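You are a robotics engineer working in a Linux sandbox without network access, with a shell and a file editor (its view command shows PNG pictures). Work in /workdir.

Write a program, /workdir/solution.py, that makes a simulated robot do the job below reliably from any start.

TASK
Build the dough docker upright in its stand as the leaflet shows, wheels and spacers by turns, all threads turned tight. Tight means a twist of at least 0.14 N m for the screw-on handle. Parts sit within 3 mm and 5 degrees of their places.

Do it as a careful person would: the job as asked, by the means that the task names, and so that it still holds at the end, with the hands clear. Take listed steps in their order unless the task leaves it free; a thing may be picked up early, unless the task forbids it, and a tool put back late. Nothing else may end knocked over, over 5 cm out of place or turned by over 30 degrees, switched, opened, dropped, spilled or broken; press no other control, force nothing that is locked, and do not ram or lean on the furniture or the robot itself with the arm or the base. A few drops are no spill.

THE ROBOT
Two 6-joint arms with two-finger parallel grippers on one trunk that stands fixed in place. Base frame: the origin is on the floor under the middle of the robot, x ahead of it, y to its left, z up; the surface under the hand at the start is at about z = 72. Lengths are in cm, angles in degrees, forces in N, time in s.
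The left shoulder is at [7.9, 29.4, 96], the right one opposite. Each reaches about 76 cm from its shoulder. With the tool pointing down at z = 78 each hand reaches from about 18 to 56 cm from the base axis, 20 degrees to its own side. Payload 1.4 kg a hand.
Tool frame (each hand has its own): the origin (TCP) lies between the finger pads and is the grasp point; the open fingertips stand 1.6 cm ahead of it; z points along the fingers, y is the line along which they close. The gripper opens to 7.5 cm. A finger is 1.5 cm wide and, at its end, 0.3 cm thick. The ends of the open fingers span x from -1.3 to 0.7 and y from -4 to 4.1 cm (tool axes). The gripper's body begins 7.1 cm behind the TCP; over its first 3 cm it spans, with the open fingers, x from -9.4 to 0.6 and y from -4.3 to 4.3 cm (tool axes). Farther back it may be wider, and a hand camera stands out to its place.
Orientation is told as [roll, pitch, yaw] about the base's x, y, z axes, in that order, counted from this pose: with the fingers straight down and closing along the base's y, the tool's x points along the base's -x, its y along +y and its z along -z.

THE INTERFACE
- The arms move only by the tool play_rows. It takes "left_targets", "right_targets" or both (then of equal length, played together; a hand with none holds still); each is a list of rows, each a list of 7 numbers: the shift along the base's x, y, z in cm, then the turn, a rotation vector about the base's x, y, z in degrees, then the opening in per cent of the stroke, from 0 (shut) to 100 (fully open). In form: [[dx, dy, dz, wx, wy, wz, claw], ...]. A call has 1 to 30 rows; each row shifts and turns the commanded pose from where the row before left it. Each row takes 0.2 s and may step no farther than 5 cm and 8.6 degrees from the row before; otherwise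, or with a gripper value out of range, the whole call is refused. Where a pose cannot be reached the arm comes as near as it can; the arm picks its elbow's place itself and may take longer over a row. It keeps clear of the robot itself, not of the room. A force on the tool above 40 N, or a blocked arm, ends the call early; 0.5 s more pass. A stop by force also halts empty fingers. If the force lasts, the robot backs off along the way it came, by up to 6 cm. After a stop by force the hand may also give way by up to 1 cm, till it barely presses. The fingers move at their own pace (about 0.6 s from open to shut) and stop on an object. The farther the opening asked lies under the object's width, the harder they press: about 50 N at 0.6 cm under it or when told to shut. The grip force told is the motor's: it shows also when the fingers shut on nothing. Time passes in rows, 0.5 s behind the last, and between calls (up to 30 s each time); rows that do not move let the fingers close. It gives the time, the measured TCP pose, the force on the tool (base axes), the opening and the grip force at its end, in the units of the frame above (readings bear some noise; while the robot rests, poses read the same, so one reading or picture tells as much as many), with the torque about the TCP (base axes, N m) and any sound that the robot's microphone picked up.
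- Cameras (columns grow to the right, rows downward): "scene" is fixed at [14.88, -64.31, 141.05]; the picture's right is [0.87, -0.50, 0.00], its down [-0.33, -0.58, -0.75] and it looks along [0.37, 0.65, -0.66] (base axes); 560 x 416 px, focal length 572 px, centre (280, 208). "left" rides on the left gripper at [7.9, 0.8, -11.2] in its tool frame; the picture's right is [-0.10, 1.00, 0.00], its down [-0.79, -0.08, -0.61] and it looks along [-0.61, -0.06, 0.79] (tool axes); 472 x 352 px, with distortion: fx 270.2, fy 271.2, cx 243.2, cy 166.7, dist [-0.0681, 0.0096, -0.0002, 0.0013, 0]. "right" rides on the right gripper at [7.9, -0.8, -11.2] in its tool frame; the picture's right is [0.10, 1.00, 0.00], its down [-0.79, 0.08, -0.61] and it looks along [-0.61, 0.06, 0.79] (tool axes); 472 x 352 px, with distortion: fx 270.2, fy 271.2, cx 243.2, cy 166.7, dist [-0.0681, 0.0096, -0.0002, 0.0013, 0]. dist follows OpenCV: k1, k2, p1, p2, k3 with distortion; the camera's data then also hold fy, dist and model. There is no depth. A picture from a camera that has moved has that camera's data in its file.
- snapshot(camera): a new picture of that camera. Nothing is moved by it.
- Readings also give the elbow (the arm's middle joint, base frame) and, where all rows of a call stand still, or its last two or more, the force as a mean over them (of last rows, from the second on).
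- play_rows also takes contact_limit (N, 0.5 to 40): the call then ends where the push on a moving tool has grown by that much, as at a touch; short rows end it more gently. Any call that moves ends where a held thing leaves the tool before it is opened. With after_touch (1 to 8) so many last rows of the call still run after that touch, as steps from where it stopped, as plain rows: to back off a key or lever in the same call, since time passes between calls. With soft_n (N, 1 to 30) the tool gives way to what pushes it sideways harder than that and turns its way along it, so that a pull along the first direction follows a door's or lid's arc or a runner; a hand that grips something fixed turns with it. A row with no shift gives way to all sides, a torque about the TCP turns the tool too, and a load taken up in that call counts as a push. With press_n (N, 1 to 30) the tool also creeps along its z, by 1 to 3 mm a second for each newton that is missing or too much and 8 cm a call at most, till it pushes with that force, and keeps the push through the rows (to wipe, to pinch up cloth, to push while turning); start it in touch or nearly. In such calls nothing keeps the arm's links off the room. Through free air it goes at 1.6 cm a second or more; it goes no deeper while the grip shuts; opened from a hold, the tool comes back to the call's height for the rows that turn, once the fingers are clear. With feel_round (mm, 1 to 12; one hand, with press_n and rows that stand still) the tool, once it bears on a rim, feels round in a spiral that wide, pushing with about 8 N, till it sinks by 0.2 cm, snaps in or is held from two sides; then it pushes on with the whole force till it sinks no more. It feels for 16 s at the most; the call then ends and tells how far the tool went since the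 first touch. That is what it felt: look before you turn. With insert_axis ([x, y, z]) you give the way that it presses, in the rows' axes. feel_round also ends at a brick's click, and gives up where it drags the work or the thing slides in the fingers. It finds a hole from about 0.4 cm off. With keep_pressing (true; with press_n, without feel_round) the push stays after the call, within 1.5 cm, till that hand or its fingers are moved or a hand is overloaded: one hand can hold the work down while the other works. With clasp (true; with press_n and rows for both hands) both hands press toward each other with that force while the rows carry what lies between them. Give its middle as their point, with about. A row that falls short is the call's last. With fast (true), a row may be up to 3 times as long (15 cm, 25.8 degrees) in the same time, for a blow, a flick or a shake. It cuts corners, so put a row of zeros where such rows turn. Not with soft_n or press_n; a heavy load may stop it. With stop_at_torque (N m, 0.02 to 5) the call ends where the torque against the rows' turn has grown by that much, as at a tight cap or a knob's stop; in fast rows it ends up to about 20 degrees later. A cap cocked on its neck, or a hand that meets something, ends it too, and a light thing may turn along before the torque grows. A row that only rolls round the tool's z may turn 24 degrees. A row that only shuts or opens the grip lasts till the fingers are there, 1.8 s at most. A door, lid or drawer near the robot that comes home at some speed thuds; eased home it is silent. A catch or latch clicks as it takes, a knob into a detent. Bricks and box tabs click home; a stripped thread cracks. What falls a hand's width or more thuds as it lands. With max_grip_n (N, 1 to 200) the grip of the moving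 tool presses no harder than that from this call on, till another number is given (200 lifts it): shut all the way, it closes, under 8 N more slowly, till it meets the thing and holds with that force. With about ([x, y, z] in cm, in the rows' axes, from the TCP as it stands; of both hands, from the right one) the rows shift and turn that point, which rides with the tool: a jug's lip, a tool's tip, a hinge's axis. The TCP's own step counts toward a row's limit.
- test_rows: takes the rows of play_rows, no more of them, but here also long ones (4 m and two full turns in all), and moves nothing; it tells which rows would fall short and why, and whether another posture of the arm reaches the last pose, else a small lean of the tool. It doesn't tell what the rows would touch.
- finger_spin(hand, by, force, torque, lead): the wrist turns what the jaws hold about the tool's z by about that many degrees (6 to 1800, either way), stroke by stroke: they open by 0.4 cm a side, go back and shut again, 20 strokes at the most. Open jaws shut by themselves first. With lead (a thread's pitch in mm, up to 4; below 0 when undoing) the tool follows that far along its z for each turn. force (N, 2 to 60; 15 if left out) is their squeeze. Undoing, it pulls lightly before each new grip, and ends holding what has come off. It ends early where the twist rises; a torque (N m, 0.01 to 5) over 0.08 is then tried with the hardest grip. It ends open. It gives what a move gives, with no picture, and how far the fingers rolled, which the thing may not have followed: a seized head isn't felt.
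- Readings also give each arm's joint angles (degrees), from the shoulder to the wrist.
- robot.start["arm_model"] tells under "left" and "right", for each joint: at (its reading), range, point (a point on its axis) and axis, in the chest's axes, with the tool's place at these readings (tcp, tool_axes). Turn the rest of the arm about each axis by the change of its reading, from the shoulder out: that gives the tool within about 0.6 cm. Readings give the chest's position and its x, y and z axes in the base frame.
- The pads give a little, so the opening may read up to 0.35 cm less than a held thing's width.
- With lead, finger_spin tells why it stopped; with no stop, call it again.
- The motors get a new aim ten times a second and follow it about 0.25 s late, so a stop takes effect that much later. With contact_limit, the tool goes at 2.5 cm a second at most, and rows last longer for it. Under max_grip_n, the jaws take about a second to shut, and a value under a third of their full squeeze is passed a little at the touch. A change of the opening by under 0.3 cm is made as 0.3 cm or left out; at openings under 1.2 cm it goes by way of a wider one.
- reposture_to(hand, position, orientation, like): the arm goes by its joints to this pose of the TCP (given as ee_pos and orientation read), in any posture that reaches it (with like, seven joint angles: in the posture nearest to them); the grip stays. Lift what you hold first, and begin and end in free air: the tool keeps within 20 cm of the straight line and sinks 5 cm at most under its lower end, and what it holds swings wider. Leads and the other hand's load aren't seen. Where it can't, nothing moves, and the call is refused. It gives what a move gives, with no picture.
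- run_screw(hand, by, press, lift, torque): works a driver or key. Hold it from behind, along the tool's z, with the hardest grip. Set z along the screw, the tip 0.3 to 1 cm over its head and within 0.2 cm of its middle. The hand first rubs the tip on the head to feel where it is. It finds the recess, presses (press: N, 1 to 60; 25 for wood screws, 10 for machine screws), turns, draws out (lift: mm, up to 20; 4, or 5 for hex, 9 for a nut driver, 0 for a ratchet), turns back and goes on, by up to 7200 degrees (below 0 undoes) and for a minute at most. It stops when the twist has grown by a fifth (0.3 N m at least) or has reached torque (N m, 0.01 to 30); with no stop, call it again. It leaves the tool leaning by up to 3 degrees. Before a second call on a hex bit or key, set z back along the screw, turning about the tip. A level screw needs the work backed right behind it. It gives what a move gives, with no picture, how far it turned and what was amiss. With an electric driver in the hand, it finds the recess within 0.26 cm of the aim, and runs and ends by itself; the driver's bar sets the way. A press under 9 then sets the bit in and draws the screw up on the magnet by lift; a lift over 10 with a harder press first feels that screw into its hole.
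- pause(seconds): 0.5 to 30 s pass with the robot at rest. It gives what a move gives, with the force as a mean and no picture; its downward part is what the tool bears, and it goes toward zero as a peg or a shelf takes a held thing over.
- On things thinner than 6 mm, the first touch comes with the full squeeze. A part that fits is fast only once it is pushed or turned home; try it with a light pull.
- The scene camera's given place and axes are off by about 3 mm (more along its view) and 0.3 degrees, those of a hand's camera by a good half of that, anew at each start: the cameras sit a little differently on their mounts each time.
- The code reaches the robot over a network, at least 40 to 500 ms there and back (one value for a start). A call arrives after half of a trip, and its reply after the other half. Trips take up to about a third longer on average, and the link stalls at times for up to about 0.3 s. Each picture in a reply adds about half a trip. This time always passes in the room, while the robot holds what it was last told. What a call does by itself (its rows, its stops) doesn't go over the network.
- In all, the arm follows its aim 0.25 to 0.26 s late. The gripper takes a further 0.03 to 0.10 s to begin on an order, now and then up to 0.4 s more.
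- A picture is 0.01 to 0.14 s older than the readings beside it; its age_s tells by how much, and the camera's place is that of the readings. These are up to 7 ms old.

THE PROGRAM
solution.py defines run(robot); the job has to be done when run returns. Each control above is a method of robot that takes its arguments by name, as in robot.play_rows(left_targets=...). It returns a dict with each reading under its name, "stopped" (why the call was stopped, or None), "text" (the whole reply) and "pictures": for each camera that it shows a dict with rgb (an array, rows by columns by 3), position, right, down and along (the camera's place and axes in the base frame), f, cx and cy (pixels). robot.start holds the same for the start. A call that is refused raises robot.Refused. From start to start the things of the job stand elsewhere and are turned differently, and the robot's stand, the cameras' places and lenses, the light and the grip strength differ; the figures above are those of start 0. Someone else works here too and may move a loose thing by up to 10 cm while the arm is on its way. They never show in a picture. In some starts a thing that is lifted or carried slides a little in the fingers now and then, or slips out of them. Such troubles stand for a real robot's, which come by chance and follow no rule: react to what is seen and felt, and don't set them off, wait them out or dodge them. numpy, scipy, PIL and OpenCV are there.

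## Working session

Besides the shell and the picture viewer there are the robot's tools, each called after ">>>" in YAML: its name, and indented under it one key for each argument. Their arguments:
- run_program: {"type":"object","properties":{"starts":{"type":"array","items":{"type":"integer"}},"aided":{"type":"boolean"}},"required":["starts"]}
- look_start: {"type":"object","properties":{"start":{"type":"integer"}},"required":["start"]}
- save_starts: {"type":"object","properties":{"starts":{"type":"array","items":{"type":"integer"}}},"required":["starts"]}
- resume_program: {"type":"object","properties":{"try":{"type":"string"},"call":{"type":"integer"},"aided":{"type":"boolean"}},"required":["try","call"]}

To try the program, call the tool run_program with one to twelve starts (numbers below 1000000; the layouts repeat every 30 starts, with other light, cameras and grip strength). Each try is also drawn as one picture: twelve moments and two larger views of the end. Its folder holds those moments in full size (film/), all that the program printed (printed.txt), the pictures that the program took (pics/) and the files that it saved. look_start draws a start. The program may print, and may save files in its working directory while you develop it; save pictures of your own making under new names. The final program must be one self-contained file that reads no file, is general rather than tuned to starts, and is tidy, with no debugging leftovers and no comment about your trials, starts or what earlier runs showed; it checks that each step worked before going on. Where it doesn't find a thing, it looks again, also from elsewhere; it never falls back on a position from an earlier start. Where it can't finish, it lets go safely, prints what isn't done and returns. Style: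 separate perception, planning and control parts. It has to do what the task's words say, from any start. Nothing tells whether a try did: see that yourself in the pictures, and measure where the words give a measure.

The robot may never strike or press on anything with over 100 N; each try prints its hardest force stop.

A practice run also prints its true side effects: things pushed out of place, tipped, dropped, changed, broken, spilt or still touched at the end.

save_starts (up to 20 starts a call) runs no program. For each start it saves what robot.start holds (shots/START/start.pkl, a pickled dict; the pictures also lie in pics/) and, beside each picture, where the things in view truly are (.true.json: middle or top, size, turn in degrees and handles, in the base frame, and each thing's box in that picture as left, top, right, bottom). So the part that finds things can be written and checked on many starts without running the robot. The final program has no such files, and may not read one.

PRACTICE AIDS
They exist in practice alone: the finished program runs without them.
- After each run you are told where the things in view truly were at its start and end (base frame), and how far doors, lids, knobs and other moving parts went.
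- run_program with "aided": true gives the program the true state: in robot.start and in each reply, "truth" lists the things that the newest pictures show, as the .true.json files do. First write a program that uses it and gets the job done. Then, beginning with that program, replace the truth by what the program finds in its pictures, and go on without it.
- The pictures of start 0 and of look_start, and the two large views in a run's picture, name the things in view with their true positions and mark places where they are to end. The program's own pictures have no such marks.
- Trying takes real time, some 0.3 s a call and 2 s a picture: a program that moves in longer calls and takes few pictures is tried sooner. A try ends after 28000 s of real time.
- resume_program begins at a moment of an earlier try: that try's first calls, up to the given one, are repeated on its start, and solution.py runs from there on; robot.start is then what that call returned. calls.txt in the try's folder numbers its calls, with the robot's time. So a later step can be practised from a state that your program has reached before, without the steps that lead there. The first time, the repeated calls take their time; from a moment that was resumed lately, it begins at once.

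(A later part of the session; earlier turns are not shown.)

```bash
cd /workdir && cat src/n_job.py src/m_fitting.py
```

```text
# ======================================================================================
# The job, part 4: its steps, in the leaflet's order.
# ======================================================================================

class Job:
    TRIES = 7

    def __init__(self, robot):
        self.rig = Rig(robot)
        self.belief, self.eyes = self.rig.belief, Eyes(self.rig)
        self.planner, self.finder = Planner(self.belief, self.rig.openings), Finder(self.eyes)
        self.mover = Mover(self.rig, self.planner)
        self.scout = Scout(self.mover, self.finder)
        self.picker = Picker(self.scout)
        self.parts, self.count = [SPINDLE, *RINGS, HANDLE], 0

    def build(self):
        if 'stand' not in self.belief.models:
            self.scout.survey()
        while self.parts:
            self.persist(self.parts[0])
            self.finder.wanted[self.parts.pop(0)] -= 1

    def held(self):
        return next(((hand, name) for hand in HANDS for name in self.planner.held_by(hand)), None)

    def persist(self, model):
        """Fit one part, starting over after each setback."""
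        for attempt in range(self.TRIES):
            try:
                if not self.held():
                    self.picker.take(model)
                elif attempt % 2 == 0 and model is not SPINDLE:
                    self.picker.lay_down(*self.held(), SEATS[model])
                    self.picker.take(model)
                fitting = (Socketing if model is SPINDLE else Fitting)(self.scout, *self.held())
                fitting.present()
                fitting.engage()
                {SPINDLE: self.seat_spindle, HANDLE: self.screw_handle}.get(model, self.seat_ring)(fitting)
                return
            except Setback as setback:
                print(f'{setback}.')
                if isinstance(setback, Dropped) and self.fell_into_place(model):
                    return
        raise Setback(f'the {model.kind} could not be fitted')

    def clear_hands(self):
        for hand in sorted(HANDS, key=lambda hand: -np.linalg.norm(self.belief.spot(hand)[:2] - self.belief.spot('stand')[:2])):
            self.mover.park(hand)

    def fell_into_place(self, model):
        """After a part has slipped: take the hand away, and see whether the part went to its seat by itself."""
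        hand, name = self.held()
        seat = SEATS[model]
        off = (inverse(self.planner.entry(seat)) @ self.belief.place(name) @ seat.foot)[:3, 3]
        self.finder.lose(name)
        if np.linalg.norm(off[:2]) < 3 and model is not HANDLE:
            self.mover.draw_back(hand, model.width + 2)
            self.clear_hands()
            return self.spindle_stands(hand) if model is SPINDLE else self.ring_is_on(model, hand, 0.0)
        self.mover.draw_back(hand, STROKE)
        self.clear_hands()
        return False

    def shows(self, name, hand, height):
        """Whether a part of the docker is seen in its place, from where a hand is or from elsewhere."""
        if name in self.eyes.look(hand, 'stand', 'spindle', name):
            return True
        for looker in (other(hand), hand):
            views = self.planner.viewpoints(looker, self.belief.spot('stand', [0, 0, height]), 20, 30)
            if self.mover.visit(looker, views) and name in self.eyes.look(looker, 'stand', 'spindle', name):
                return True
            self.mover.park(looker)
        return False

    def spindle_stands(self, hand):
        self.belief.put('spindle', shift(z=SOCKET_FLOOR), [0.05, 0.05, 0.05, 0.7, 0.7, 1], 'stand', SPINDLE)
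        if self.shows('spindle', hand, 12):
            return True
        self.finder.lose('spindle')
        return False

    def seat_spindle(self, fitting):
        if not fitting.push(SOCKET_TOP - SOCKET_FLOOR + 0.3) and fitting.offset()[2] > -2.5:
            fitting.give_up('jams in the stand')
        self.belief.attach('spindle', 'stand')
        self.mover.draw_back(fitting.hand, 4.0)
        if not self.spindle_stands(fitting.hand):
            raise Setback('the spindle is not seen in the stand')
        self.clear_hands()

    def ring_is_on(self, ring, hand, spin):
        """See whether one more ring lies on the stack; if so it counts as part of the spindle from now on."""
        height = stack_top(self.count) + ring.height / 2
        self.belief.put('top ring', shift(z=height) @ turn(z=spin), [0.03, 0.03, 0.08, 0.5, 0.5, 10], 'spindle', ring)
        seen = self.shows('top ring', hand, SOCKET_FLOOR + height)
        self.belief.forget('top ring')
        if seen:
            self.count += 1
            self.belief.models['spindle'] = spindle_model(self.count)
        return seen

    def seat_ring(self, fitting):
        depth = min(DEEPEST, TIP - stack_top(self.count) - 0.3)
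        if not fitting.push(2.5):
            fitting.give_up('hangs on the shoulder of the spindle')
        if depth > 3:
            fitting.push(depth)
        spin = heading(self.belief.relative(fitting.name, 'spindle')[0][:3, 0])
        self.finder.lose(fitting.name)
        self.mover.draw_back(fitting.hand, fitting.model.width + 1.5)
        self.belief.loosen('spindle', [0, 0, 0, 0.5, 0.5, 0.5])
        if not self.ring_is_on(fitting.model, fitting.hand, spin):
            raise Setback(f'the {fitting.model.kind} is not seen on the stack')
        self.finder.last_seen.pop(fitting.model)
        self.clear_hands()

    def screw_handle(self, fitting):
        screwing, watcher = Screwing(fitting), other(fitting.hand)
        for _ in range(3):
            before = fitting.offset()[2]
            if not self.mover.park(watcher, wide=True):
                fitting.give_up('has no room to be turned')
            tight = screwing.tighten(30)
            self.belief.put('handle', inverse(screwing.first) @ screwing.axis @ shift(z=TIP + before) @ inverse(MOUTH),
                            [0.3, 0.1, 0.1, 3, 2, 2], fitting.hand)
            self.eyes.unsettle('stand')
            self.eyes.unsettle('spindle')
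            fitting.post_watcher()
            fitting.watch()
            height = fitting.offset()[2]
            if tight and height < SHOULDER - TIP + 0.35:
                break
            if tight or height > before - 0.15:
                self.mover.park(watcher, wide=True)
                screwing.undo()
                fitting.give_up('does not run down its thread')
        else:
            raise Setback('the handle does not come tight')
        self.belief.attach('handle', 'spindle')
        self.mover.draw_back(fitting.hand, STROKE)

    def let_go(self):
        """Lay down what a hand still holds, and take both hands away."""
        try:
            if self.held():
                self.picker.lay_down(*self.held())
        except Setback as setback:
            print(f'{setback}.')
        for hand in HANDS:
            self.mover.park(hand)


def run(robot):
    job = Job(robot)
    try:
        job.build()
    except (Setback, robot.Refused, np.linalg.LinAlgError) as trouble:
        print(f'Not done: {trouble}. Still to fit: {", ".join(part.kind for part in job.parts)}.')
    job.let_go()


# ======================================================================================
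# The job, part 3: fitting a held part, watched from the side by the other hand's camera.
# ======================================================================================

class Fitting:
    """One part, in one hand, on its way to its seat."""

    HOVER, CAUGHT = 0.35, 0.27

    def __init__(self, scout, hand, name):
        self.scout, self.mover, self.eyes = scout, scout.mover, scout.finder.eyes
        self.rig, self.planner, self.belief = scout.rig, scout.planner, scout.belief
        self.hand, self.name, self.model = hand, name, self.belief.models[name]
        self.seat, self.axes = SEATS[self.model], None

    def foot(self):
        """The end of the part that goes in first, in tool axes."""
        return self.belief.values[self.name] @ self.seat.foot

    def offset(self):
        """Where that end is, seen from the seat's entry."""
        return (inverse(self.planner.entry(self.seat)) @ self.belief.place(self.hand) @ self.foot())[:3, 3]

    def tool_at(self, rise):
        """The tool's pose that has the part in line with its seat, so far over the entry."""
        entry, foot = self.planner.entry(self.seat), self.foot()
        angle = heading(entry[:3, :3].T @ self.axes @ foot[:3, 0])
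        return entry @ shift(z=rise) @ turn(z=self.seat.key * round(angle / self.seat.key)) @ inverse(foot)

    def present(self):
        """Carry the part over its seat, make sure of where that is, and post the other camera."""
        for _ in range(3):
            tools, costs = self.planner.deliveries(self.hand, inverse(self.belief.values[self.name])[None], self.seat)
            for k in np.argsort(costs[0])[:min(4, np.isfinite(costs).sum())]:
                self.axes = tools[0, k, :3, :3]
                if self.mover.go(self.hand, self.tool_at(3.0 + self.model.slide)):
                    break
            else:
                raise Setback(f'the {self.model.kind} cannot be brought to its seat as it is held')
            self.belief.shake(self.name, [0.05, 0.02, 0.05, 0.3, 1, 0.3])
            aimed = self.planner.entry(self.seat)[:3, 3]
            picture = self.eyes.snap(self.hand)
            self.eyes.sight(picture, self.name)
            if not self.eyes.sight(picture, self.seat.base).seen:
                self.scout.look_at(other(self.hand), self.belief.spot('stand', [0, 0, 5]), 34, 40)
            if np.linalg.norm(self.planner.entry(self.seat)[:3, 3] - aimed) < 2:
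                return self.post_watcher()
        raise Setback('the stand does not stay in its place')

    def post_watcher(self):
        """Set the other hand's camera so that it looks across the holding fingers and sees both parts."""
        watcher, seat = other(self.hand), self.seat
        self.rig.preset_fingers(watcher, STROKE)
        for across, distance in ((95, 1.0), (70, 1.2), (120, 1.4)):
            toward = heading(self.belief.place(self.hand)[:3, 2] - self.belief.place(self.hand)[:3, 0]) + side_of(self.hand) * across
            views = self.planner.viewpoints(watcher, self.planner.entry(seat)[:3, 3], seat.distance * distance, seat.dip, toward)
            if self.mover.visit(watcher, views) and len(self.eyes.look(watcher, seat.base, self.name)) == 2:
                return
        raise Setback(f'the {self.model.kind} and its seat cannot be seen together')

    def watch(self, both=True):
        """Look from the side, and from behind. Tells whether the part was seen."""
        seen = self.eyes.look(other(self.hand), self.seat.base, self.name)
        if both:
            seen |= self.eyes.look(self.hand, self.name, self.seat.base)
        return self.name in seen

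    def keep_in_sight(self, both=True):
        if not self.watch(both) and not self.watch():
            self.give_up('is lost from sight')

    def touched(self):
        """Allow for what the two parts may have done to each other."""
        self.belief.shake(self.name, [0.03, 0.03, 0.03, 0.3, 1, 0.3])
        if self.seat.base == 'spindle':
            self.belief.loosen('spindle', [0, 0, 0, 0.3, 0.3, 0.3])

    def is_caught(self):
        return self.offset()[2] < -self.CAUGHT and np.linalg.norm(self.offset()[:2]) < 0.6

    def align(self):
        """Hover over the entry, so that lowering by the shoulder leads into it."""
        self.mover.straight(self.hand, self.tool_at(self.HOVER + 0.15))
        for attempt in range(7):
            entry = self.planner.entry(self.seat)[:3, 3]
            sinking = self.rig.point_slopes(self.hand, entry)[:, 1]
            foot = carry(self.belief.place(self.hand), self.foot()[:3, 3])
            target = entry + sinking / sinking[2] * np.clip(foot[2] - entry[2], self.HOVER - 0.1, self.HOVER + 0.1)
            if attempt > 1 and np.linalg.norm((foot - target)[:2]) < 0.09:
                return
            self.rig.trim(self.hand, self.foot()[:3, 3], target, 0.07)
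            self.keep_in_sight()

    def engage(self):
        """Get the part a little way into or onto its seat."""
        for _ in range(4):
            self.align()
            self.rig.lower(self.hand, self.foot()[:3, 3], self.offset()[2] + 0.75)
            self.touched()
            self.watch()
            if self.is_caught():
                return
            self.mover.straight(self.hand, self.tool_at(1.0))
            self.touched()
            self.watch()
        self.give_up('does not go onto its seat')

    def push(self, depth):
        """Go on to this depth. Where the part hangs, it is eased back and centred."""
        for _ in range(3):
            self.mover.straight(self.hand, self.tool_at(-depth), free=False, pace=0.6)
            self.touched()
            self.watch(both=False)
            if self.offset()[2] < 0.7 - depth:
                return True
            self.mover.straight(self.hand, self.tool_at(self.offset()[2] + 0.3), free=False)
        return False

    def give_up(self, reason):
        self.mover.straight(self.hand, self.tool_at(3.0 + self.model.slide), free=False, pace=1.0)
        raise Setback(f'the {self.model.kind} {reason}')


class Socketing(Fitting):
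    """The spindle's square foot has next to no play in the stand, and no chamfer.

    It is leant so that one corner dips into the socket, slid until that corner meets the socket's, and stood upright as it sinks.
    """

    LEAN, CAUGHT = 14.0, 0.45
    CORNERS = lift(rectangle(2, 2), 0)

    def leaning(self, corner, gap, depth, lean=LEAN, twist=0.0):
        """The tool's pose that has the foot's corner so far from the socket's two walls, and so deep."""
        entry = self.planner.entry(self.seat)
        low = pose(corner * (SOCKET / 2 - gap) - depth * UP, rotation(unit(np.cross(UP, corner)) * lean))
        return entry @ low @ turn(z=twist) @ shift(*(-corner * GRIP / 2)) @ inverse(entry) @ self.tool_at(0)

    def awkwardness(self, corner):
        joints = self.rig.kinematics[self.hand].solve([self.leaning(corner, 0.7, depth) for depth in (-1, 1)])
        strain = self.planner.strain(self.hand, joints).max()
        if np.isinf(strain):
            return strain
        return strain + FAR - self.planner.body_room(self.hand, joints, self.planner.obstacles(self.hand)).min()

    def steer(self, corner, gap, depth, tries):
        """Bring the low corner there. Gives by how much it is then seen to be off."""
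        point = carry(inverse(self.tool_at(0)) @ self.planner.entry(self.seat), corner * GRIP / 2)
        self.rig.trim(self.hand, point, carry(self.leaning(corner, gap, depth), point), 0.2, 0.06, tries)
        if gap < 0:
            self.touched()
        self.keep_in_sight(both=False)
        return np.linalg.norm(carry(self.belief.place(self.hand), point) - carry(self.leaning(corner, gap, depth), point))

    def enter(self, corner, twist):
        for depth in (-2.0, -0.5):
            self.mover.straight(self.hand, self.leaning(corner, 0.7, depth, twist=twist))
            self.keep_in_sight(both=depth < -1)
        if self.steer(corner, 0.65, -0.05, 3) > 0.6 or self.steer(corner, 0.6, 0.15, 2) > 0.6:
            return
        self.steer(corner, -0.15, 0.32, 1)
        self.steer(corner, -0.4, 0.45, 1)
        stages = zip((0.7, 0.9, 1.1, 1.2, 1.3, 1.4), self.LEAN * np.array([1, 0.85, 0.65, 0.45, 0.25, 0]))
        tools = [self.leaning(corner, -0.3, depth, lean, twist) for depth, lean in stages]
        self.rig.follow(self.hand, self.rig.kinematics[self.hand].solve(tools), free=False, pace=0.4)
        self.touched()
        self.watch(both=False)

    def engage(self):
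        """Later tries go by another corner, and with the foot turned a little either way."""
        corners = sorted(self.CORNERS, key=self.awkwardness)
        corners = [corner for corner in corners if self.awkwardness(corner) < min(self.awkwardness(corners[0]) + 1, FAR + 3)]
        for corner, twist in zip(itertools.cycle(corners), (0, 0, 2.5, -2.5, 5, -5)):
            self.enter(corner, twist)
            if self.is_caught():
                return
            self.mover.straight(self.hand, self.tool_at(2.0))
            self.touched()
        self.give_up('does not go into the stand')


class Screwing:
    """Turns the engaged handle in quarter turns about the spindle, with a new grip for each."""

    PITCH = 0.125
    RISING, TIGHT = 0.25, 0.35

    def __init__(self, fitting):
        self.rig, self.belief, self.hand = fitting.rig, fitting.belief, fitting.hand
        self.axis, self.first = self.belief.place('spindle'), self.belief.place(self.hand)
        self.feed, self.strokes = 0.0, 0

    def angle(self):
        return rotation_vector(inverse(self.axis) @ self.belief.place(self.hand) @ inverse(self.first) @ self.axis)[2]

    def swing_to(self, end, press=0.0, **options):
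        start = self.angle()
        angles = np.linspace(start, end, 2 + int(abs(end - start) / 6.2))[1:]
        tools = [self.axis @ shift(z=-self.feed - press) @ turn(z=angle) @ inverse(self.axis) @ self.first for angle in angles]
        return self.rig.follow(self.hand, self.rig.kinematics[self.hand].solve(tools), **options)

    def regrip(self, angle):
        self.rig.set_fingers(self.hand, 5.5)
        self.swing_to(angle)
        if not self.rig.grip(self.hand, HANDLE.width):
            raise Dropped('the handle is no longer on the spindle')

    def resists(self):
        """Turn on slowly, and tell whether the twist grows to well over what counts as tight."""
        tool = self.belief.place(self.hand)
        axis = tool @ inverse(self.first) @ self.axis
        tools = [axis @ turn(z=-angle) @ inverse(axis) @ tool for angle in np.arange(1, 25) / 2]
        self.rig.follow(self.hand, self.rig.kinematics[self.hand].solve(tools), free=False, stop_at_torque=self.TIGHT)
        return 'torque' in self.rig.stopped

    def tighten(self, strokes):
        """Tells whether the handle came tight within so many strokes."""
        for _ in range(strokes):
            for _ in range(3):
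                if self.swing_to(-QUARTER, 0.05, free=False, stop_at_torque=self.RISING):
                    break
                if self.resists():
                    return True
            self.strokes += 1
            self.feed = min(self.feed + self.PITCH / 4, TIP - SHOULDER - 0.45)
            self.regrip(0.0)
        return False

    def undo(self):
        self.swing_to(0.0, free=False)
        for _ in range(self.strokes + 1):
            self.regrip(-QUARTER)
            self.feed = max(self.feed - self.PITCH / 4, 0.0)
            self.swing_to(0.0, free=False)
```

```bash
cd /workdir && cat src/l_hands.py src/k_scout.py src/j_mover.py src/i_control.py
```

```text
# ======================================================================================
# The job, part 2: taking things up and laying them down.
# ======================================================================================

class Picker:
    """Gets things into a hand, held so that they can go onto their seats."""

    def __init__(self, scout):
        self.scout, self.mover, self.finder, self.eyes = scout, scout.mover, scout.finder, scout.finder.eyes
        self.rig, self.planner, self.belief = scout.rig, scout.planner, scout.belief

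    def best_grasp(self, model, seat):
        grasps = [grasp for name in self.finder.known(model) for grasp in self.planner.grasps(name, seat)[:1]]
        return min(grasps, key=lambda grasp: grasp.cost, default=None)

    def take(self, model):
        """Take a thing of this kind. One that lies awkwardly is first laid down in a better way."""
        self.scout.hunt(model)
        grasp = self.best_grasp(model, SEATS[model])
        if grasp is None:
            grasp = self.best_grasp(model, None)
            if grasp is None:
                self.finder.lose(self.finder.known(model)[0])
                raise Setback(f'no hand can get at the {model.kind}')
            grasp = self.pick(grasp, None)
            self.lay_down(grasp.hand, grasp.name, SEATS[model])
            grasp = self.best_grasp(model, SEATS[model])
            if grasp is None:
                raise Setback(f'the {model.kind} lies so that it cannot be fitted')
        return self.pick(grasp, SEATS[model])

    def tool_for(self, grasp, rise=0.0):
        return shift(z=rise) @ self.belief.place(grasp.name) @ grasp.hold

    def approach(self, grasp, seat):
        """Go over the thing and look at it from near by. Gives the grasp that is best by that look."""
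        model = self.belief.models[grasp.name]
        for _ in range(4):
            self.rig.preset_fingers(grasp.hand, grasp.opening)
            if not self.mover.go(grasp.hand, self.tool_for(grasp, APPROACH)):
                self.planner.failed_grasps.append(self.tool_for(grasp))
                raise Setback(f'there is no free way to the {model.kind}')
            aimed = self.tool_for(grasp)
            if grasp.name not in self.scout.review(grasp.hand):
                if grasp.name in self.belief.models:
                    self.finder.lose(grasp.name)
                raise Setback(f'the {model.kind} is not where it was')
            grasps = self.planner.grasps(grasp.name, seat)
            for option in grasps:
                off = step_between(aimed, self.tool_for(option))
                near = np.linalg.norm(off[:3]) < 1.5 and np.linalg.norm(off[3:]) < 15
                if option.hand == grasp.hand and near and option.cost < grasps[0].cost + 0.6:
                    return option
            if not grasps:
                break
            if grasps[0].hand != grasp.hand:
                self.mover.park(grasp.hand)
            grasp = grasps[0]
        raise Setback(f'no grasp fits the {model.kind}')

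    def pick(self, grasp, seat):
        """Take a thing up, with a look before each stage."""
        grasp = self.approach(grasp, seat)
        hand, name, model = grasp.hand, grasp.name, self.belief.models[grasp.name]
        self.rig.preset_fingers(hand, grasp.opening)
        self.mover.straight(hand, self.tool_for(grasp, APPROACH - 1.5))
        self.mover.straight(hand, self.tool_for(grasp, 1.5))
        if not self.eyes.look(hand, name):
            self.mover.rise(hand, APPROACH)
            raise Setback(f'the {model.kind} is not under the hand')
        self.mover.straight(hand, self.tool_for(grasp, 0.3))
        self.rig.trim(hand, Gripper.CORNER, carry(self.tool_for(grasp), Gripper.CORNER), 0.15, 0.1)
        self.eyes.look(hand, name)
        off = (inverse(self.tool_for(grasp)) @ self.belief.place(hand))[:3, 3]
        if np.linalg.norm(off) > 0.6 or not self.rig.grip(hand, model.width):
            self.planner.failed_grasps.append(self.tool_for(grasp))
            self.rig.set_fingers(hand, grasp.opening)
            self.mover.rise(hand, APPROACH)
            self.eyes.unsettle(name)
            raise Setback(f'the fingers did not get hold of the {model.kind}')
        self.belief.attach(name, hand)
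        if model is HANDLE:
            lying = self.belief.values[name]
            self.belief.values[name] = pose(lying[:3, 3], swing(lying[:3, 1], [0, np.sign(lying[1, 1]), 0]) @ lying[:3, :3])
        self.belief.shake(name, [0.2, 0.3, 0.1, 2, 2, 2])
        self.belief.loosen(name, [0, 0, 0, 0, 0, 6 * (model is WHEEL)])
        self.lift_clear(hand, name)
        return grasp

    def lift_clear(self, hand, name):
        """Lift until the thing itself is seen to be high enough, as it may slide in the fingers."""
        wanted = self.belief.spot(name)[2] + APPROACH + self.belief.models[name].slide
        for _ in range(3):
            self.mover.rise(hand, wanted - self.belief.spot(name)[2])
            self.eyes.look(hand, name)
            if self.belief.spot(name)[2] > wanted - 1.2:
                return

    def lay_down(self, hand, name, seat=None):
        """Lay a held thing on a free place; with a seat, on one from which it can be taken there."""
        model = self.belief.models[name]
        for place in itertools.islice(self.planner.resting_places(hand, name, seat), 4):
            if self.mover.go(hand, shift(z=APPROACH + model.slide) @ place @ inverse(self.belief.values[name])):
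                break
        else:
            raise Setback(f'there is no free place for the {model.kind}')
        self.scout.review(hand)
        self.mover.straight(hand, shift(z=0.4) @ place @ inverse(self.belief.values[name]))
        middle = self.belief.values[name][:3, 3]
        self.rig.lower(hand, middle, self.belief.spot(name)[2] - place[2, 3] + 0.2)
        self.rig.set_fingers(hand, min(model.width + 2, STROKE))
        self.belief.attach(name, None)
        self.eyes.unsettle(name)
        self.belief.assume(name, None, place, [99, 99, 0.05, 0.5, 0.5, 99])
        self.mover.rise(hand, APPROACH + model.slide)
        self.scout.review(hand)


# ======================================================================================
# The job, part 1: looking round.
# ======================================================================================

class Scout:
    """Takes the cameras to where they can see the things that are wanted."""

    LOOKOUTS = [(26, 14, -30, 0), (26, 29, 0, 0), (28, 34, 12, 6)]
    HEIGHT = 100.5
    UNKNOWN_AIR = box(200, 300, TABLE, TABLE + BOARD_HEIGHT + TIP + 1).moved(shift(x=118))

    def __init__(self, mover, finder):
        self.mover, self.finder = mover, finder
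        self.rig, self.planner, self.belief = mover.rig, mover.planner, mover.belief

    def review(self, camera):
        seen = self.finder.review(camera)
        self.planner.keep_out = self.far_wall() if 'holder' in self.belief.models else [self.UNKNOWN_AIR]
        return seen

    def far_wall(self):
        """The leaflet stands behind the parts and leans back; the arms stay in front of where it may be."""
        middle = self.belief.spot('holder')
        spots = [self.belief.spot(name) for name, model in self.belief.models.items() if model is not BOARD]
        foot = max([middle[0] + 17] + [x + 7 for x, y, _ in spots if y < middle[1] + 45])
        return [box(20, 60, -10, 30).moved(shift(foot, middle[1] + 12, TABLE) @ turn(y=25) @ shift(x=10))]

    def from_lookouts(self, hand):
        """Yields after each picture."""
        for x, y, yaw, tilt in self.LOOKOUTS:
            self.rig.preset_fingers(hand, STROKE)
            if self.mover.go(hand, pose([x, side_of(hand) * y, self.HEIGHT], tool_axes(side_of(hand) * yaw, tilt))):
                yield self.review(hand)

    def look_at(self, hand, point, distance, dip=62, toward=None):
        self.rig.preset_fingers(hand, STROKE)
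        there = self.mover.visit(hand, self.planner.viewpoints(hand, np.asarray(point, float), distance, dip, toward))
        return self.review(hand) if there else set()

    def survey(self):
        """Rise over all that may stand on the table, find out how each arm truly stands, and find the things."""
        self.planner.keep_out = [self.UNKNOWN_AIR]
        for hand in HANDS:
            self.mover.rise(hand, max(0.0, self.HEIGHT - self.belief.spot(hand)[2]))
        for hand in HANDS:
            self.mover.park(hand)
        for hand in reversed(HANDS):
            list(self.from_lookouts(hand))
            self.mover.park(hand)
        for model in (STAND, SPINDLE):
            self.hunt(model)
        for hand in HANDS:
            self.look_at(hand, self.belief.spot('stand'), 30, 50)
            self.look_at(hand, self.belief.spot('stand') + [2, 28 * side_of(hand), 0], 38)
            self.mover.park(hand)
        self.hunt(BOARD, 2, needed=False)

    def views(self, model):
        """Take pictures from one place after another, where the thing was last first. Yields after each."""
        idle = [hand for hand in HANDS if not self.planner.held_by(hand)]
        last = self.finder.last_seen.pop(model, None)
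        lead = 1 if (model is WHEEL if last is None else last[1] > 0) else -1
        idle.sort(key=lambda hand: -lead * side_of(hand))
        for hand in idle if last is not None else ():
            yield self.look_at(hand, last, 32)
            self.mover.park(hand)
        for hand in idle:
            yield from self.from_lookouts(hand)
            self.mover.park(hand)
        yield self.review('scene')
        for hand in idle:
            for y, x in zip(*grid([28, 46, 8], [29, 43, 57])):
                yield self.look_at(hand, [x, side_of(hand) * y, TABLE], 25)
            self.mover.park(hand)

    def hunt(self, model, count=1, needed=True):
        """Look round until so many things of a kind are known."""
        views = self.views(model)
        while len(self.finder.known(model)) < count:
            if next(views, None) is None:
                if needed:
                    raise Setback(f'no {model.kind} was found')
                return


# ======================================================================================
# Control, part 2: planned moves.
# ======================================================================================

class Mover:
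    """Moves the arms along the planner's paths."""

    def __init__(self, rig, planner):
        self.rig, self.planner, self.belief = rig, planner, rig.belief

    def visit(self, hand, postures):
        """Go to the first of these postures to which there is a free path. Where the arm shies from the body, it goes on anew."""
        for goal in itertools.islice(postures, 5):
            for _ in range(2):
                path = self.planner.path(hand, goal) if np.isfinite(goal).all() else None
                if path is None:
                    break
                if self.rig.follow(hand, path):
                    return True
                if self.rig.stopped != OUT_OF_REACH:
                    return False
        return False

    def go(self, hand, tool):
        """Go to a pose of the tool. An idle arm that is in the way makes room first."""
        goal, idle = self.rig.kinematics[hand].solve(tool), other(hand)
        if np.isnan(goal).any():
            return False
        below = self.rig.kinematics[hand].solve(shift(z=-APPROACH) @ tool)
        near = self.planner.clearance(hand, np.array([goal, np.where(np.isnan(below), goal, below)]), self.planner.arm_blocks(idle))
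        if near.min() > 2.5 and self.visit(hand, [goal]):
            return True
        if not self.planner.held_by(idle):
            self.park(idle, wide=True)
        return self.visit(hand, [goal])

    def straight(self, hand, tool, **options):
        return self.rig.follow(hand, self.planner.line(hand, tool), **options)

    def rise(self, hand, height):
        return self.straight(hand, shift(z=height) @ self.belief.place(hand))

    def draw_back(self, hand, opening):
        """Open the fingers and take them back, along their length, from what was between them."""
        self.rig.set_fingers(hand, min(opening, STROKE))
        return self.straight(hand, self.belief.place(hand) @ shift(z=-7))

    def park(self, hand, wide=False):
        """Take a hand up and to its own side, out of the other one's way."""
        x, y, z = grid(*([20, 23], [46, 50]) if wide else ([24, 27, 30], [33, 38, 43]), [101, 103, 98])
        tools = poses(np.column_stack([x, side_of(hand) * y, z]), tool_axes(0 * x + side_of(hand) * (50 if wide else 5), 0 * x + 5))
        if np.linalg.norm(tools[:, :3, 3] - self.belief.spot(hand), axis=1).min() < 1:
            return True
        return self.visit(hand, self.planner.free_postures(hand, tools, np.abs(y - (50 if wide else 35)) / 10 + np.abs(z - 101) / 4))


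# ======================================================================================
# Control, part 1: moving the arms to true poses, in spite of their friction.
# ======================================================================================

OUT_OF_REACH = 'out of reach'


class Setback(Exception):
    """A step did not work out. It may be tried again."""


class Dropped(Setback):
    """A thing has left the fingers."""


def tool_reading(reading, hand):
    axes = Rotation.from_euler('xyz', reading[hand + '_orientation'], degrees=True).as_matrix() @ FINGERS_DOWN
    return pose(reading[hand + '_ee_pos'], axes)


class Rig:
    """The robot's calls. It keeps the commanded poses and tells the belief of each reading."""

    BAND = np.array([0.3, 0.95, 0.48, 0.42, 0.47, 0.34])

    def __init__(self, robot):
        self.robot, self.reading = robot, dict(robot.start)
        self.kinematics = {hand: Kinematics(robot.start['arm_model'][hand], robot.start['chest position']) for hand in HANDS}
        self.aim = {hand: tool_reading(robot.start, hand) for hand in HANDS}
        self.belief = Belief(self.kinematics, {hand: self.kinematics[hand].solve(self.aim[hand]) for hand in HANDS})
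        self.openings = {hand: robot.start[hand + '_width'] for hand in HANDS}
        self.claw = {hand: 100.0 for hand in HANDS}
        self.sag = {hand: np.zeros(6) for hand in HANDS}
        self.bands = {hand: self.BAND.copy() for hand in HANDS}
        self.mounts, self.grips, self.stopped = {}, {}, ''

    def take_in(self, reply, moved=None, travel=0.0):
        self.reading = reply
        for hand in HANDS:
            self.openings[hand] = reply[hand + '_width']
            self.note_pose(hand, tool_reading(reply, hand), travel if hand == moved else 0.0)

    def note_pose(self, hand, tool, travel=0.0):
        joints = self.kinematics[hand].solve(tool)
        if np.isnan(joints).any():
            joints = np.array(self.reading[hand + '_joint angles'])[JOINTS]
        self.belief.moved(hand, joints, travel)

    def picture(self, camera):
        picture = Picture(self.robot.snapshot(camera=camera)['pictures'][camera])
        if camera in HANDS:
            self.note_pose(camera, picture.pose @ inverse(self.mounts[camera]))
        return picture

    def check_grips(self):
        for hand, width in self.grips.items():
            if self.openings[hand] < width / 2:
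                del self.grips[hand]
                raise Dropped(f'a part slipped out of the {hand} hand')

    def play(self, hand, aims, pace=4.5, travel=0.0, **options):
        """Command these tool poses, as the motors read them. Tells whether all were played."""
        stations = [self.aim[hand]]
        for aim in aims:
            start, step = stations[-1], step_between(stations[-1], aim)
            count = max(1, int(np.ceil(max(np.linalg.norm(step[:3]) / pace, np.linalg.norm(step[3:]) / 8.3))))
            stations += [pose(start[:3, 3] + step[:3] * k / count, rotation(step[3:] * k / count) @ start[:3, :3])
                         for k in range(1, count + 1)]
        for first in range(0, len(stations) - 1, 30):
            part = stations[first:first + 31]
            rows = [[*map(float, step_between(a, b)), self.claw[hand]] for a, b in zip(part, part[1:])]
            reply = self.robot.play_rows(**{hand + '_targets': rows}, **options)
            self.take_in(reply, hand, travel)
            self.aim[hand] = part[-1]
            self.stopped = reply['stopped'] or (OUT_OF_REACH if 'as far as the arm can' in reply['text'] else '')
            if self.stopped:
                self.aim[hand] = tool_reading(reply, hand)
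                if hand in self.grips:
                    self.take_in(self.robot.play_rows(**{hand + '_targets': [[0.0] * 7] * 4}))
            self.check_grips()
            if self.stopped:
                return False
        return True

    def lag(self, hand):
        return np.nan_to_num(self.kinematics[hand].solve(self.aim[hand]) - self.belief.joints[hand])

    def band(self, hand, joints):
        """By how much each joint trails its command as it slides. The shoulder's grows with its load."""
        out = self.kinematics[hand].forward(joints)[:2, 3] - self.kinematics[hand].points[0][:2]
        return self.bands[hand] * [1, np.linalg.norm(out) / 50, 1, 1, 1, 1]

    def follow(self, hand, postures, free=True, **options):
        """Go through true postures. Each joint's command leads by what its friction takes."""
        goals = np.reshape(postures, (-1, 6)) - self.belief.joint_error(hand)
        if not len(goals) or np.isnan(goals).any():
            self.stopped = OUT_OF_REACH
            return False
        sag, lead, run, commands = self.sag[hand], self.lag(hand), np.zeros(6), []
        steps = np.diff([self.belief.joints[hand], *goals], axis=0)
        for goal, step in zip(goals, steps):
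            run = np.where(run * step >= 0, run + step, step)
            side, band = np.sign(run), self.band(hand, goal)
            starting = sag + side * np.maximum(side * (lead - sag), 0.85 * band)
            lead = np.where(np.abs(run) > 0.5, sag + side * band, np.where(np.abs(run) > 0.05, starting, lead))
            commands.append(goal + lead)
        done = self.play(hand, self.kinematics[hand].forward(np.array(commands)), travel=np.abs(steps).sum(0), **options)
        if done and free:
            miss = np.clip(goals[-1] - self.belief.joints[hand], -1, 1) * (np.abs(run) > 0.5)
            self.sag[hand] = sag + 0.4 * miss
            self.bands[hand] = np.clip(self.bands[hand] + 0.1 * miss * side, 0.15, 1.5)
        return done

    def point_slopes(self, hand, point):
        """How a point in base axes that rides on the tool moves for one degree of each joint."""
        return (adjoint(shift(*-point)) @ self.kinematics[hand].screws(self.belief.true_joints(hand)))[:3]

    def trim(self, hand, point, target, tolerance, height=0.15, tries=4):
        """Bring a point of the tool to a target with three joints, the finest that can move it every way."""
        for attempt in range(tries + 1):
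            here = carry(self.belief.place(hand), point)
            miss = target - here
            if np.linalg.norm(miss[:2]) < tolerance and abs(miss[2]) < height or attempt == tries:
                return attempt < tries
            slopes, step = self.point_slopes(hand, here), np.zeros(6)
            joints = max(([1, 3, 4], [1, 2, 4], [0, 1, 4], [0, 1, 2]), key=lambda three: min(np.linalg.norm(slopes[:, three], -2), 0.13))
            step[joints] = np.clip(np.linalg.solve(slopes[:, joints], miss), -6, 6)
            reach = np.abs(step) * np.linalg.norm(slopes, axis=0)
            step[reach < 0.6 * np.where(np.arange(6) == 1, height, tolerance)] = 0
            self.follow(hand, self.belief.true_joints(hand) + step)

    def lower(self, hand, point, depth, **options):
        """Lower a point of the tool by the shoulder alone, while friction holds the other joints."""
        step = np.zeros(6)
        step[1] = -depth / self.point_slopes(hand, carry(self.belief.place(hand), point))[2, 1]
        return self.follow(hand, between(self.belief.true_joints(hand), self.belief.true_joints(hand) + step, 0.4), free=False, **options)

    def preset_fingers(self, hand, opening):
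        """Have the fingers go to this opening with the hand's next move."""
        self.grips.pop(hand, None)
        self.claw[hand] = float(np.clip(100 * opening / STROKE, 0, 100))

    def set_fingers(self, hand, opening):
        self.preset_fingers(hand, opening)
        self.play(hand, [self.aim[hand]])

    def grip(self, hand, width):
        """Shut the fingers. Tells whether they hold something of this width; from then on the grip is watched."""
        self.set_fingers(hand, 0)
        if abs(self.openings[hand] + 0.08 - width) < 0.25 + 0.08 * width:
            self.grips[hand] = width
        return hand in self.grips
```

>>> run_program:
  starts: [37,35,36,43]
  aided: true

```text
start 37: the program ran to its end; ended at 113 s after 50 calls; force stops 0; side effects: dk spindle is still touched; picture: runs/023_start37/film.png
truly, at the start (base frame, cm): docker stand middle [38.3, 0.2, 74.6], turned 38.0 degrees; docker spindle middle [34.8, -37.2, 83.9], turned -88.0 degrees; spiked wheel middle [28.2, 16.2, 73.9], turned -4.0 degrees; red spacer middle [40.1, -38.4, 73.5], turned -155.0 degrees; spiked wheel middle [33.0, 34.4, 73.9], turned -25.0 degrees; red spacer middle [26.1, -17.0, 73.5], turned 178.0 degrees; spiked wheel middle [51.6, 35.2, 73.9], turned -66.0 degrees; red spacer middle [22.2, -26.0, 73.5], turned 109.0 degrees; spiked wheel middle [37.4, 24.7, 73.9], turned 0.0 degrees; red spacer middle [46.9, -30.9, 73.5], turned 149.0 degrees; spiked wheel middle [42.7, 16.1, 73.9], turned 16.0 degrees; screw-on handle middle [36.2, -29.3, 74.2], turned -172.0 degrees; docker parts board middle [32.6, -30.2, 73.7], turned -88.0 degrees; docker leaflet middle [70.9, -12.6, 85.3], turned -86.0 degrees; spiked wheel board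 middle [39.5, 27.5, 72.5], turned -94.0 degrees
truly, at the end (base frame, cm): docker stand middle [38.3, 0.2, 74.6], turned 38.0 degrees; docker spindle middle [37.7, -2.0, 89.5], turned -51.0 degrees; spiked wheel middle [28.2, 16.2, 73.9], turned -4.0 degrees; red spacer middle [40.1, -38.4, 73.5], turned -155.0 degrees; spiked wheel middle [33.0, 34.4, 73.9], turned -25.0 degrees; red spacer middle [26.1, -17.0, 73.5], turned 178.0 degrees; red spacer middle [22.2, -26.0, 73.5], turned 109.0 degrees; red spacer middle [46.9, -30.9, 73.5], turned 149.0 degrees; spiked wheel middle [42.7, 16.1, 73.9], turned 16.0 degrees; screw-on handle middle [36.2, -29.3, 74.2], turned -178.0 degrees; spiked wheel board middle [39.5, 27.5, 72.5], turned -94.0 degrees; docker parts board middle [32.6, -30.2, 73.7], turned -88.0 degrees; docker leaflet middle [70.9, -12.6, 85.3], turned -86.0 degrees
[50] un
    job.build()
    ~~~~~~~~~^^
  File "solution.py", line 2070, in build
    self.persist(self.parts[0])
    ~~~~~~~~~~~~^^^^^^^^^^^^^^^
  File "solution.py", line 2239, in g
    fn(self,*a,**k); return f(self,*a,**k)
                            ~^^^^^^^^^^^^^
  File "solution.py", line 2087, in persist
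    fitting.engage()
    ~~~~~~~~~~~~~~^^
  File "solution.py", line 1987, in engage
    self.enter(corner, twist)
    ~~~~~~~~~~^^^^^^^^^^^^^^^
  File "solution.py", line 1971, in enter
    self.keep_in_sight(both=depth < -1)
    ~~~~~~~~~~~~~~~~~~^^^^^^^^^^^^^^^^^
  File "solution.py", line 1882, in keep_in_sight
    if not self.watch(both) and not self.watch():
           ~~~~~~~~~~^^^^^^
  File "solution.py", line 2234, in g
    r=f(self,*a,**k); fn(self,r,*a,**k); return r
                      ~~^^^^^^^^^^^^^^^
TypeError: <lambda>() takes 2 positional arguments but 3 were given

[50] END t 111.4 cpu 18

start 35: the program ran to its end; ended at 138 s after 63 calls; force stops 0; side effects: dk spindle is still touched; picture: runs/023_start35/film.png
truly, at the start (base frame, cm): docker stand middle [36.7, 4.4, 74.6], turned -124.0 degrees; docker spindle middle [36.3, -32.0, 83.9], turned -87.0 degrees; spiked wheel middle [28.9, 22.7, 73.9], turned -77.0 degrees; red spacer middle [48.1, -33.8, 73.5], turned -133.0 degrees; spiked wheel middle [28.5, 35.9, 73.9], turned -77.0 degrees; red spacer middle [33.3, -12.5, 73.5], turned -161.0 degrees; spiked wheel middle [48.4, 39.6, 73.9], turned -82.0 degrees; red spacer middle [31.4, -25.1, 73.5], turned -21.0 degrees; spiked wheel middle [38.0, 35.8, 73.9], turned -49.0 degrees; red spacer middle [43.1, -32.2, 73.5], turned 131.0 degrees; spiked wheel middle [36.7, 23.9, 73.9], turned 102.0 degrees; screw-on handle middle [34.8, -17.8, 74.2], turned 143.0 degrees; docker parts board middle [34.0, -25.1, 73.7], turned -87.0 degrees; spiked wheel board middle [34.4, 33.8, 72.5], turned -91.0 degrees; docker leaflet middle [66.0, -18.1, 85.3], turned -90.0 degrees
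truly, at the end (base frame, cm): docker stand middle [31.0, 5.4, 74.6], turned -124.0 degrees; docker spindle middle [31.2, 3.2, 90.0], turned -31.0 degrees; spiked wheel middle [28.9, 22.7, 73.9], turned -77.0 degrees; red spacer middle [48.1, -33.8, 73.5], turned -133.0 degrees; spiked wheel middle [28.5, 35.9, 73.9], turned -77.0 degrees; red spacer middle [33.3, -12.5, 73.5], turned -161.0 degrees; spiked wheel middle [48.4, 39.6, 73.9], turned -82.0 degrees; red spacer middle [31.4, -25.1, 73.5], turned -21.0 degrees; red spacer middle [43.1, -32.2, 73.5], turned 131.0 degrees; spiked wheel middle [36.7, 23.9, 73.9], turned 102.0 degrees; screw-on handle middle [34.8, -17.8, 74.2], turned 138.0 degrees; spiked wheel board middle [34.4, 33.8, 72.5], turned -91.0 degrees; docker parts board middle [34.0, -25.1, 73.7], turned -87.0 degrees; docker leaflet middle [66.0, -18.1, 85.3], turned -90.0 degrees
[50] the spindle and its seat cannot be seen together.
[63] un
    job.build()
    ~~~~~~~~~^^
  File "solution.py", line 2070, in build
    self.persist(self.parts[0])
    ~~~~~~~~~~~~^^^^^^^^^^^^^^^
  File "solution.py", line 2239, in g
    fn(self,*a,**k); return f(self,*a,**k)
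                            ~^^^^^^^^^^^^^
  File "solution.py", line 2087, in persist
    fitting.engage()
    ~~~~~~~~~~~~~~^^
  File "solution.py", line 1987, in engage
    self.enter(corner, twist)
    ~~~~~~~~~~^^^^^^^^^^^^^^^
  File "solution.py", line 1971, in enter
    self.keep_in_sight(both=depth < -1)
    ~~~~~~~~~~~~~~~~~~^^^^^^^^^^^^^^^^^
  File "solution.py", line 1882, in keep_in_sight
    if not self.watch(both) and not self.watch():
           ~~~~~~~~~~^^^^^^
  File "solution.py", line 2234, in g
    r=f(self,*a,**k); fn(self,r,*a,**k); return r
                      ~~^^^^^^^^^^^^^^^
TypeError: <lambda>() takes 2 positional arguments but 3 were given

[63] END t 136.6 cpu 22

start 36: the program ran to its end; ended at 103 s after 49 calls; force stops 0; side effects: dk spindle is still touched; picture: runs/023_start36/film.png
truly, at the start (base frame, cm): docker stand middle [32.4, -11.3, 74.6], turned -62.0 degrees; docker spindle middle [36.4, -48.0, 83.9], turned -84.0 degrees; spiked wheel middle [25.4, 8.7, 73.9], turned 50.0 degrees; red spacer middle [47.9, -48.0, 73.5], turned -63.0 degrees; spiked wheel middle [28.5, 17.6, 73.9], turned 94.0 degrees; red spacer middle [21.1, -32.6, 73.5], turned -19.0 degrees; spiked wheel middle [46.2, 26.1, 73.9], turned -58.0 degrees; red spacer middle [25.2, -38.6, 73.5], turned -93.0 degrees; spiked wheel middle [37.6, 21.3, 73.9], turned -160.0 degrees; red spacer middle [45.7, -40.0, 73.5], turned -36.0 degrees; spiked wheel middle [44.1, 7.9, 73.9], turned 48.0 degrees; screw-on handle middle [36.5, -29.6, 74.2], turned -90.0 degrees; spiked wheel board middle [35.2, 16.9, 72.5], turned -86.0 degrees; docker parts board middle [33.7, -41.2, 73.7], turned -84.0 degrees; docker leaflet middle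 [65.2, -29.2, 85.3], turned -98.0 degrees
truly, at the end (base frame, cm): docker stand middle [32.4, -11.3, 74.6], turned -62.0 degrees; docker spindle middle [31.7, -13.3, 89.8], turned 24.0 degrees; spiked wheel middle [25.4, 8.7, 73.9], turned 50.0 degrees; red spacer middle [47.9, -48.0, 73.5], turned -63.0 degrees; spiked wheel middle [28.5, 17.6, 73.9], turned 94.0 degrees; red spacer middle [21.1, -32.6, 73.5], turned -19.0 degrees; spiked wheel middle [46.2, 26.1, 73.9], turned -58.0 degrees; red spacer middle [25.2, -38.6, 73.5], turned -93.0 degrees; spiked wheel middle [37.6, 21.3, 73.9], turned -160.0 degrees; red spacer middle [45.7, -40.0, 73.5], turned -36.0 degrees; spiked wheel middle [44.1, 7.9, 73.9], turned 48.0 degrees; screw-on handle middle [36.5, -29.6, 74.2], turned -106.0 degrees; spiked wheel board middle [35.2, 16.9, 72.5], turned -86.0 degrees; docker parts board middle [33.7, -41.2, 73.7], turned -84.0 degrees; docker leaflet middle [65.2, -29.2, 85.3], turned -98.0 degrees
[49] un
    job.build()
    ~~~~~~~~~^^
  File "solution.py", line 2070, in build
    self.persist(self.parts[0])
    ~~~~~~~~~~~~^^^^^^^^^^^^^^^
  File "solution.py", line 2239, in g
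    fn(self,*a,**k); return f(self,*a,**k)
                            ~^^^^^^^^^^^^^
  File "solution.py", line 2087, in persist
    fitting.engage()
    ~~~~~~~~~~~~~~^^
  File "solution.py", line 1987, in engage
    self.enter(corner, twist)
    ~~~~~~~~~~^^^^^^^^^^^^^^^
  File "solution.py", line 1971, in enter
    self.keep_in_sight(both=depth < -1)
    ~~~~~~~~~~~~~~~~~~^^^^^^^^^^^^^^^^^
  File "solution.py", line 1882, in keep_in_sight
    if not self.watch(both) and not self.watch():
           ~~~~~~~~~~^^^^^^
  File "solution.py", line 2234, in g
    r=f(self,*a,**k); fn(self,r,*a,**k); return r
                      ~~^^^^^^^^^^^^^^^
TypeError: <lambda>() takes 2 positional arguments but 3 were given

[49] END t 101.4 cpu 18

start 43: the program ran to its end; ended at 97 s after 49 calls; force stops 0; side effects: dk spindle is still touched; picture: runs/023_start43/film.png
truly, at the start (base frame, cm): docker stand middle [34.8, -3.4, 74.6], turned -5.0 degrees; docker spindle middle [36.5, -38.6, 83.9], turned -88.0 degrees; spiked wheel middle [29.8, 20.2, 73.9], turned -49.0 degrees; red spacer middle [41.0, -37.1, 73.5], turned -45.0 degrees; spiked wheel middle [27.3, 30.5, 73.9], turned -159.0 degrees; red spacer middle [24.1, -24.1, 73.5], turned 85.0 degrees; spiked wheel middle [49.2, 37.0, 73.9], turned 1.0 degrees; red spacer middle [27.9, -33.3, 73.5], turned 173.0 degrees; spiked wheel middle [44.2, 28.0, 73.9], turned 144.0 degrees; red spacer middle [46.9, -35.3, 73.5], turned -88.0 degrees; spiked wheel middle [39.8, 14.4, 73.9], turned 177.0 degrees; screw-on handle middle [28.8, -38.3, 74.2], turned -180.0 degrees; docker parts board middle [34.3, -31.6, 73.7], turned -88.0 degrees; spiked wheel board middle [36.9, 26.4, 72.5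], turned -84.0 degrees; docker leaflet middle [67.5, -10.1, 85.3], turned -92.0 degrees
truly, at the end (base frame, cm): docker stand middle [34.8, -3.4, 74.6], turned -5.0 degrees; docker spindle middle [33.0, -4.8, 89.7], turned -6.0 degrees; spiked wheel middle [29.8, 20.2, 73.9], turned -49.0 degrees; red spacer middle [41.0, -37.1, 73.5], turned -45.0 degrees; spiked wheel middle [27.3, 30.5, 73.9], turned -159.0 degrees; red spacer middle [24.1, -24.1, 73.5], turned 85.0 degrees; spiked wheel middle [49.2, 37.0, 73.9], turned 1.0 degrees; red spacer middle [27.9, -33.3, 73.5], turned 173.0 degrees; spiked wheel middle [44.2, 28.0, 73.9], turned 144.0 degrees; red spacer middle [46.9, -35.3, 73.5], turned -88.0 degrees; spiked wheel middle [39.8, 14.4, 73.9], turned 177.0 degrees; screw-on handle middle [28.8, -38.3, 74.2], turned 175.0 degrees; spiked wheel board middle [36.9, 26.4, 72.5], turned -84.0 degrees; docker parts board middle [34.3, -31.6, 73.7], turned -88.0 degrees; docker leaflet middle [67.5, -10.1, 85.3], turned -92.0 degrees
[49] un
    job.build()
    ~~~~~~~~~^^
  File "solution.py", line 2070, in build
    self.persist(self.parts[0])
    ~~~~~~~~~~~~^^^^^^^^^^^^^^^
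  File "solution.py", line 2239, in g
    fn(self,*a,**k); return f(self,*a,**k)
                            ~^^^^^^^^^^^^^
  File "solution.py", line 2087, in persist
    fitting.engage()
    ~~~~~~~~~~~~~~^^
  File "solution.py", line 1987, in engage
    self.enter(corner, twist)
    ~~~~~~~~~~^^^^^^^^^^^^^^^
  File "solution.py", line 1971, in enter
    self.keep_in_sight(both=depth < -1)
    ~~~~~~~~~~~~~~~~~~^^^^^^^^^^^^^^^^^
  File "solution.py", line 1882, in keep_in_sight
    if not self.watch(both) and not self.watch():
           ~~~~~~~~~~^^^^^^
  File "solution.py", line 2234, in g
    r=f(self,*a,**k); fn(self,r,*a,**k); return r
                      ~~^^^^^^^^^^^^^^^
TypeError: <lambda>() takes 2 positional arguments but 3 were given

[49] END t 96.5 cpu 21
```

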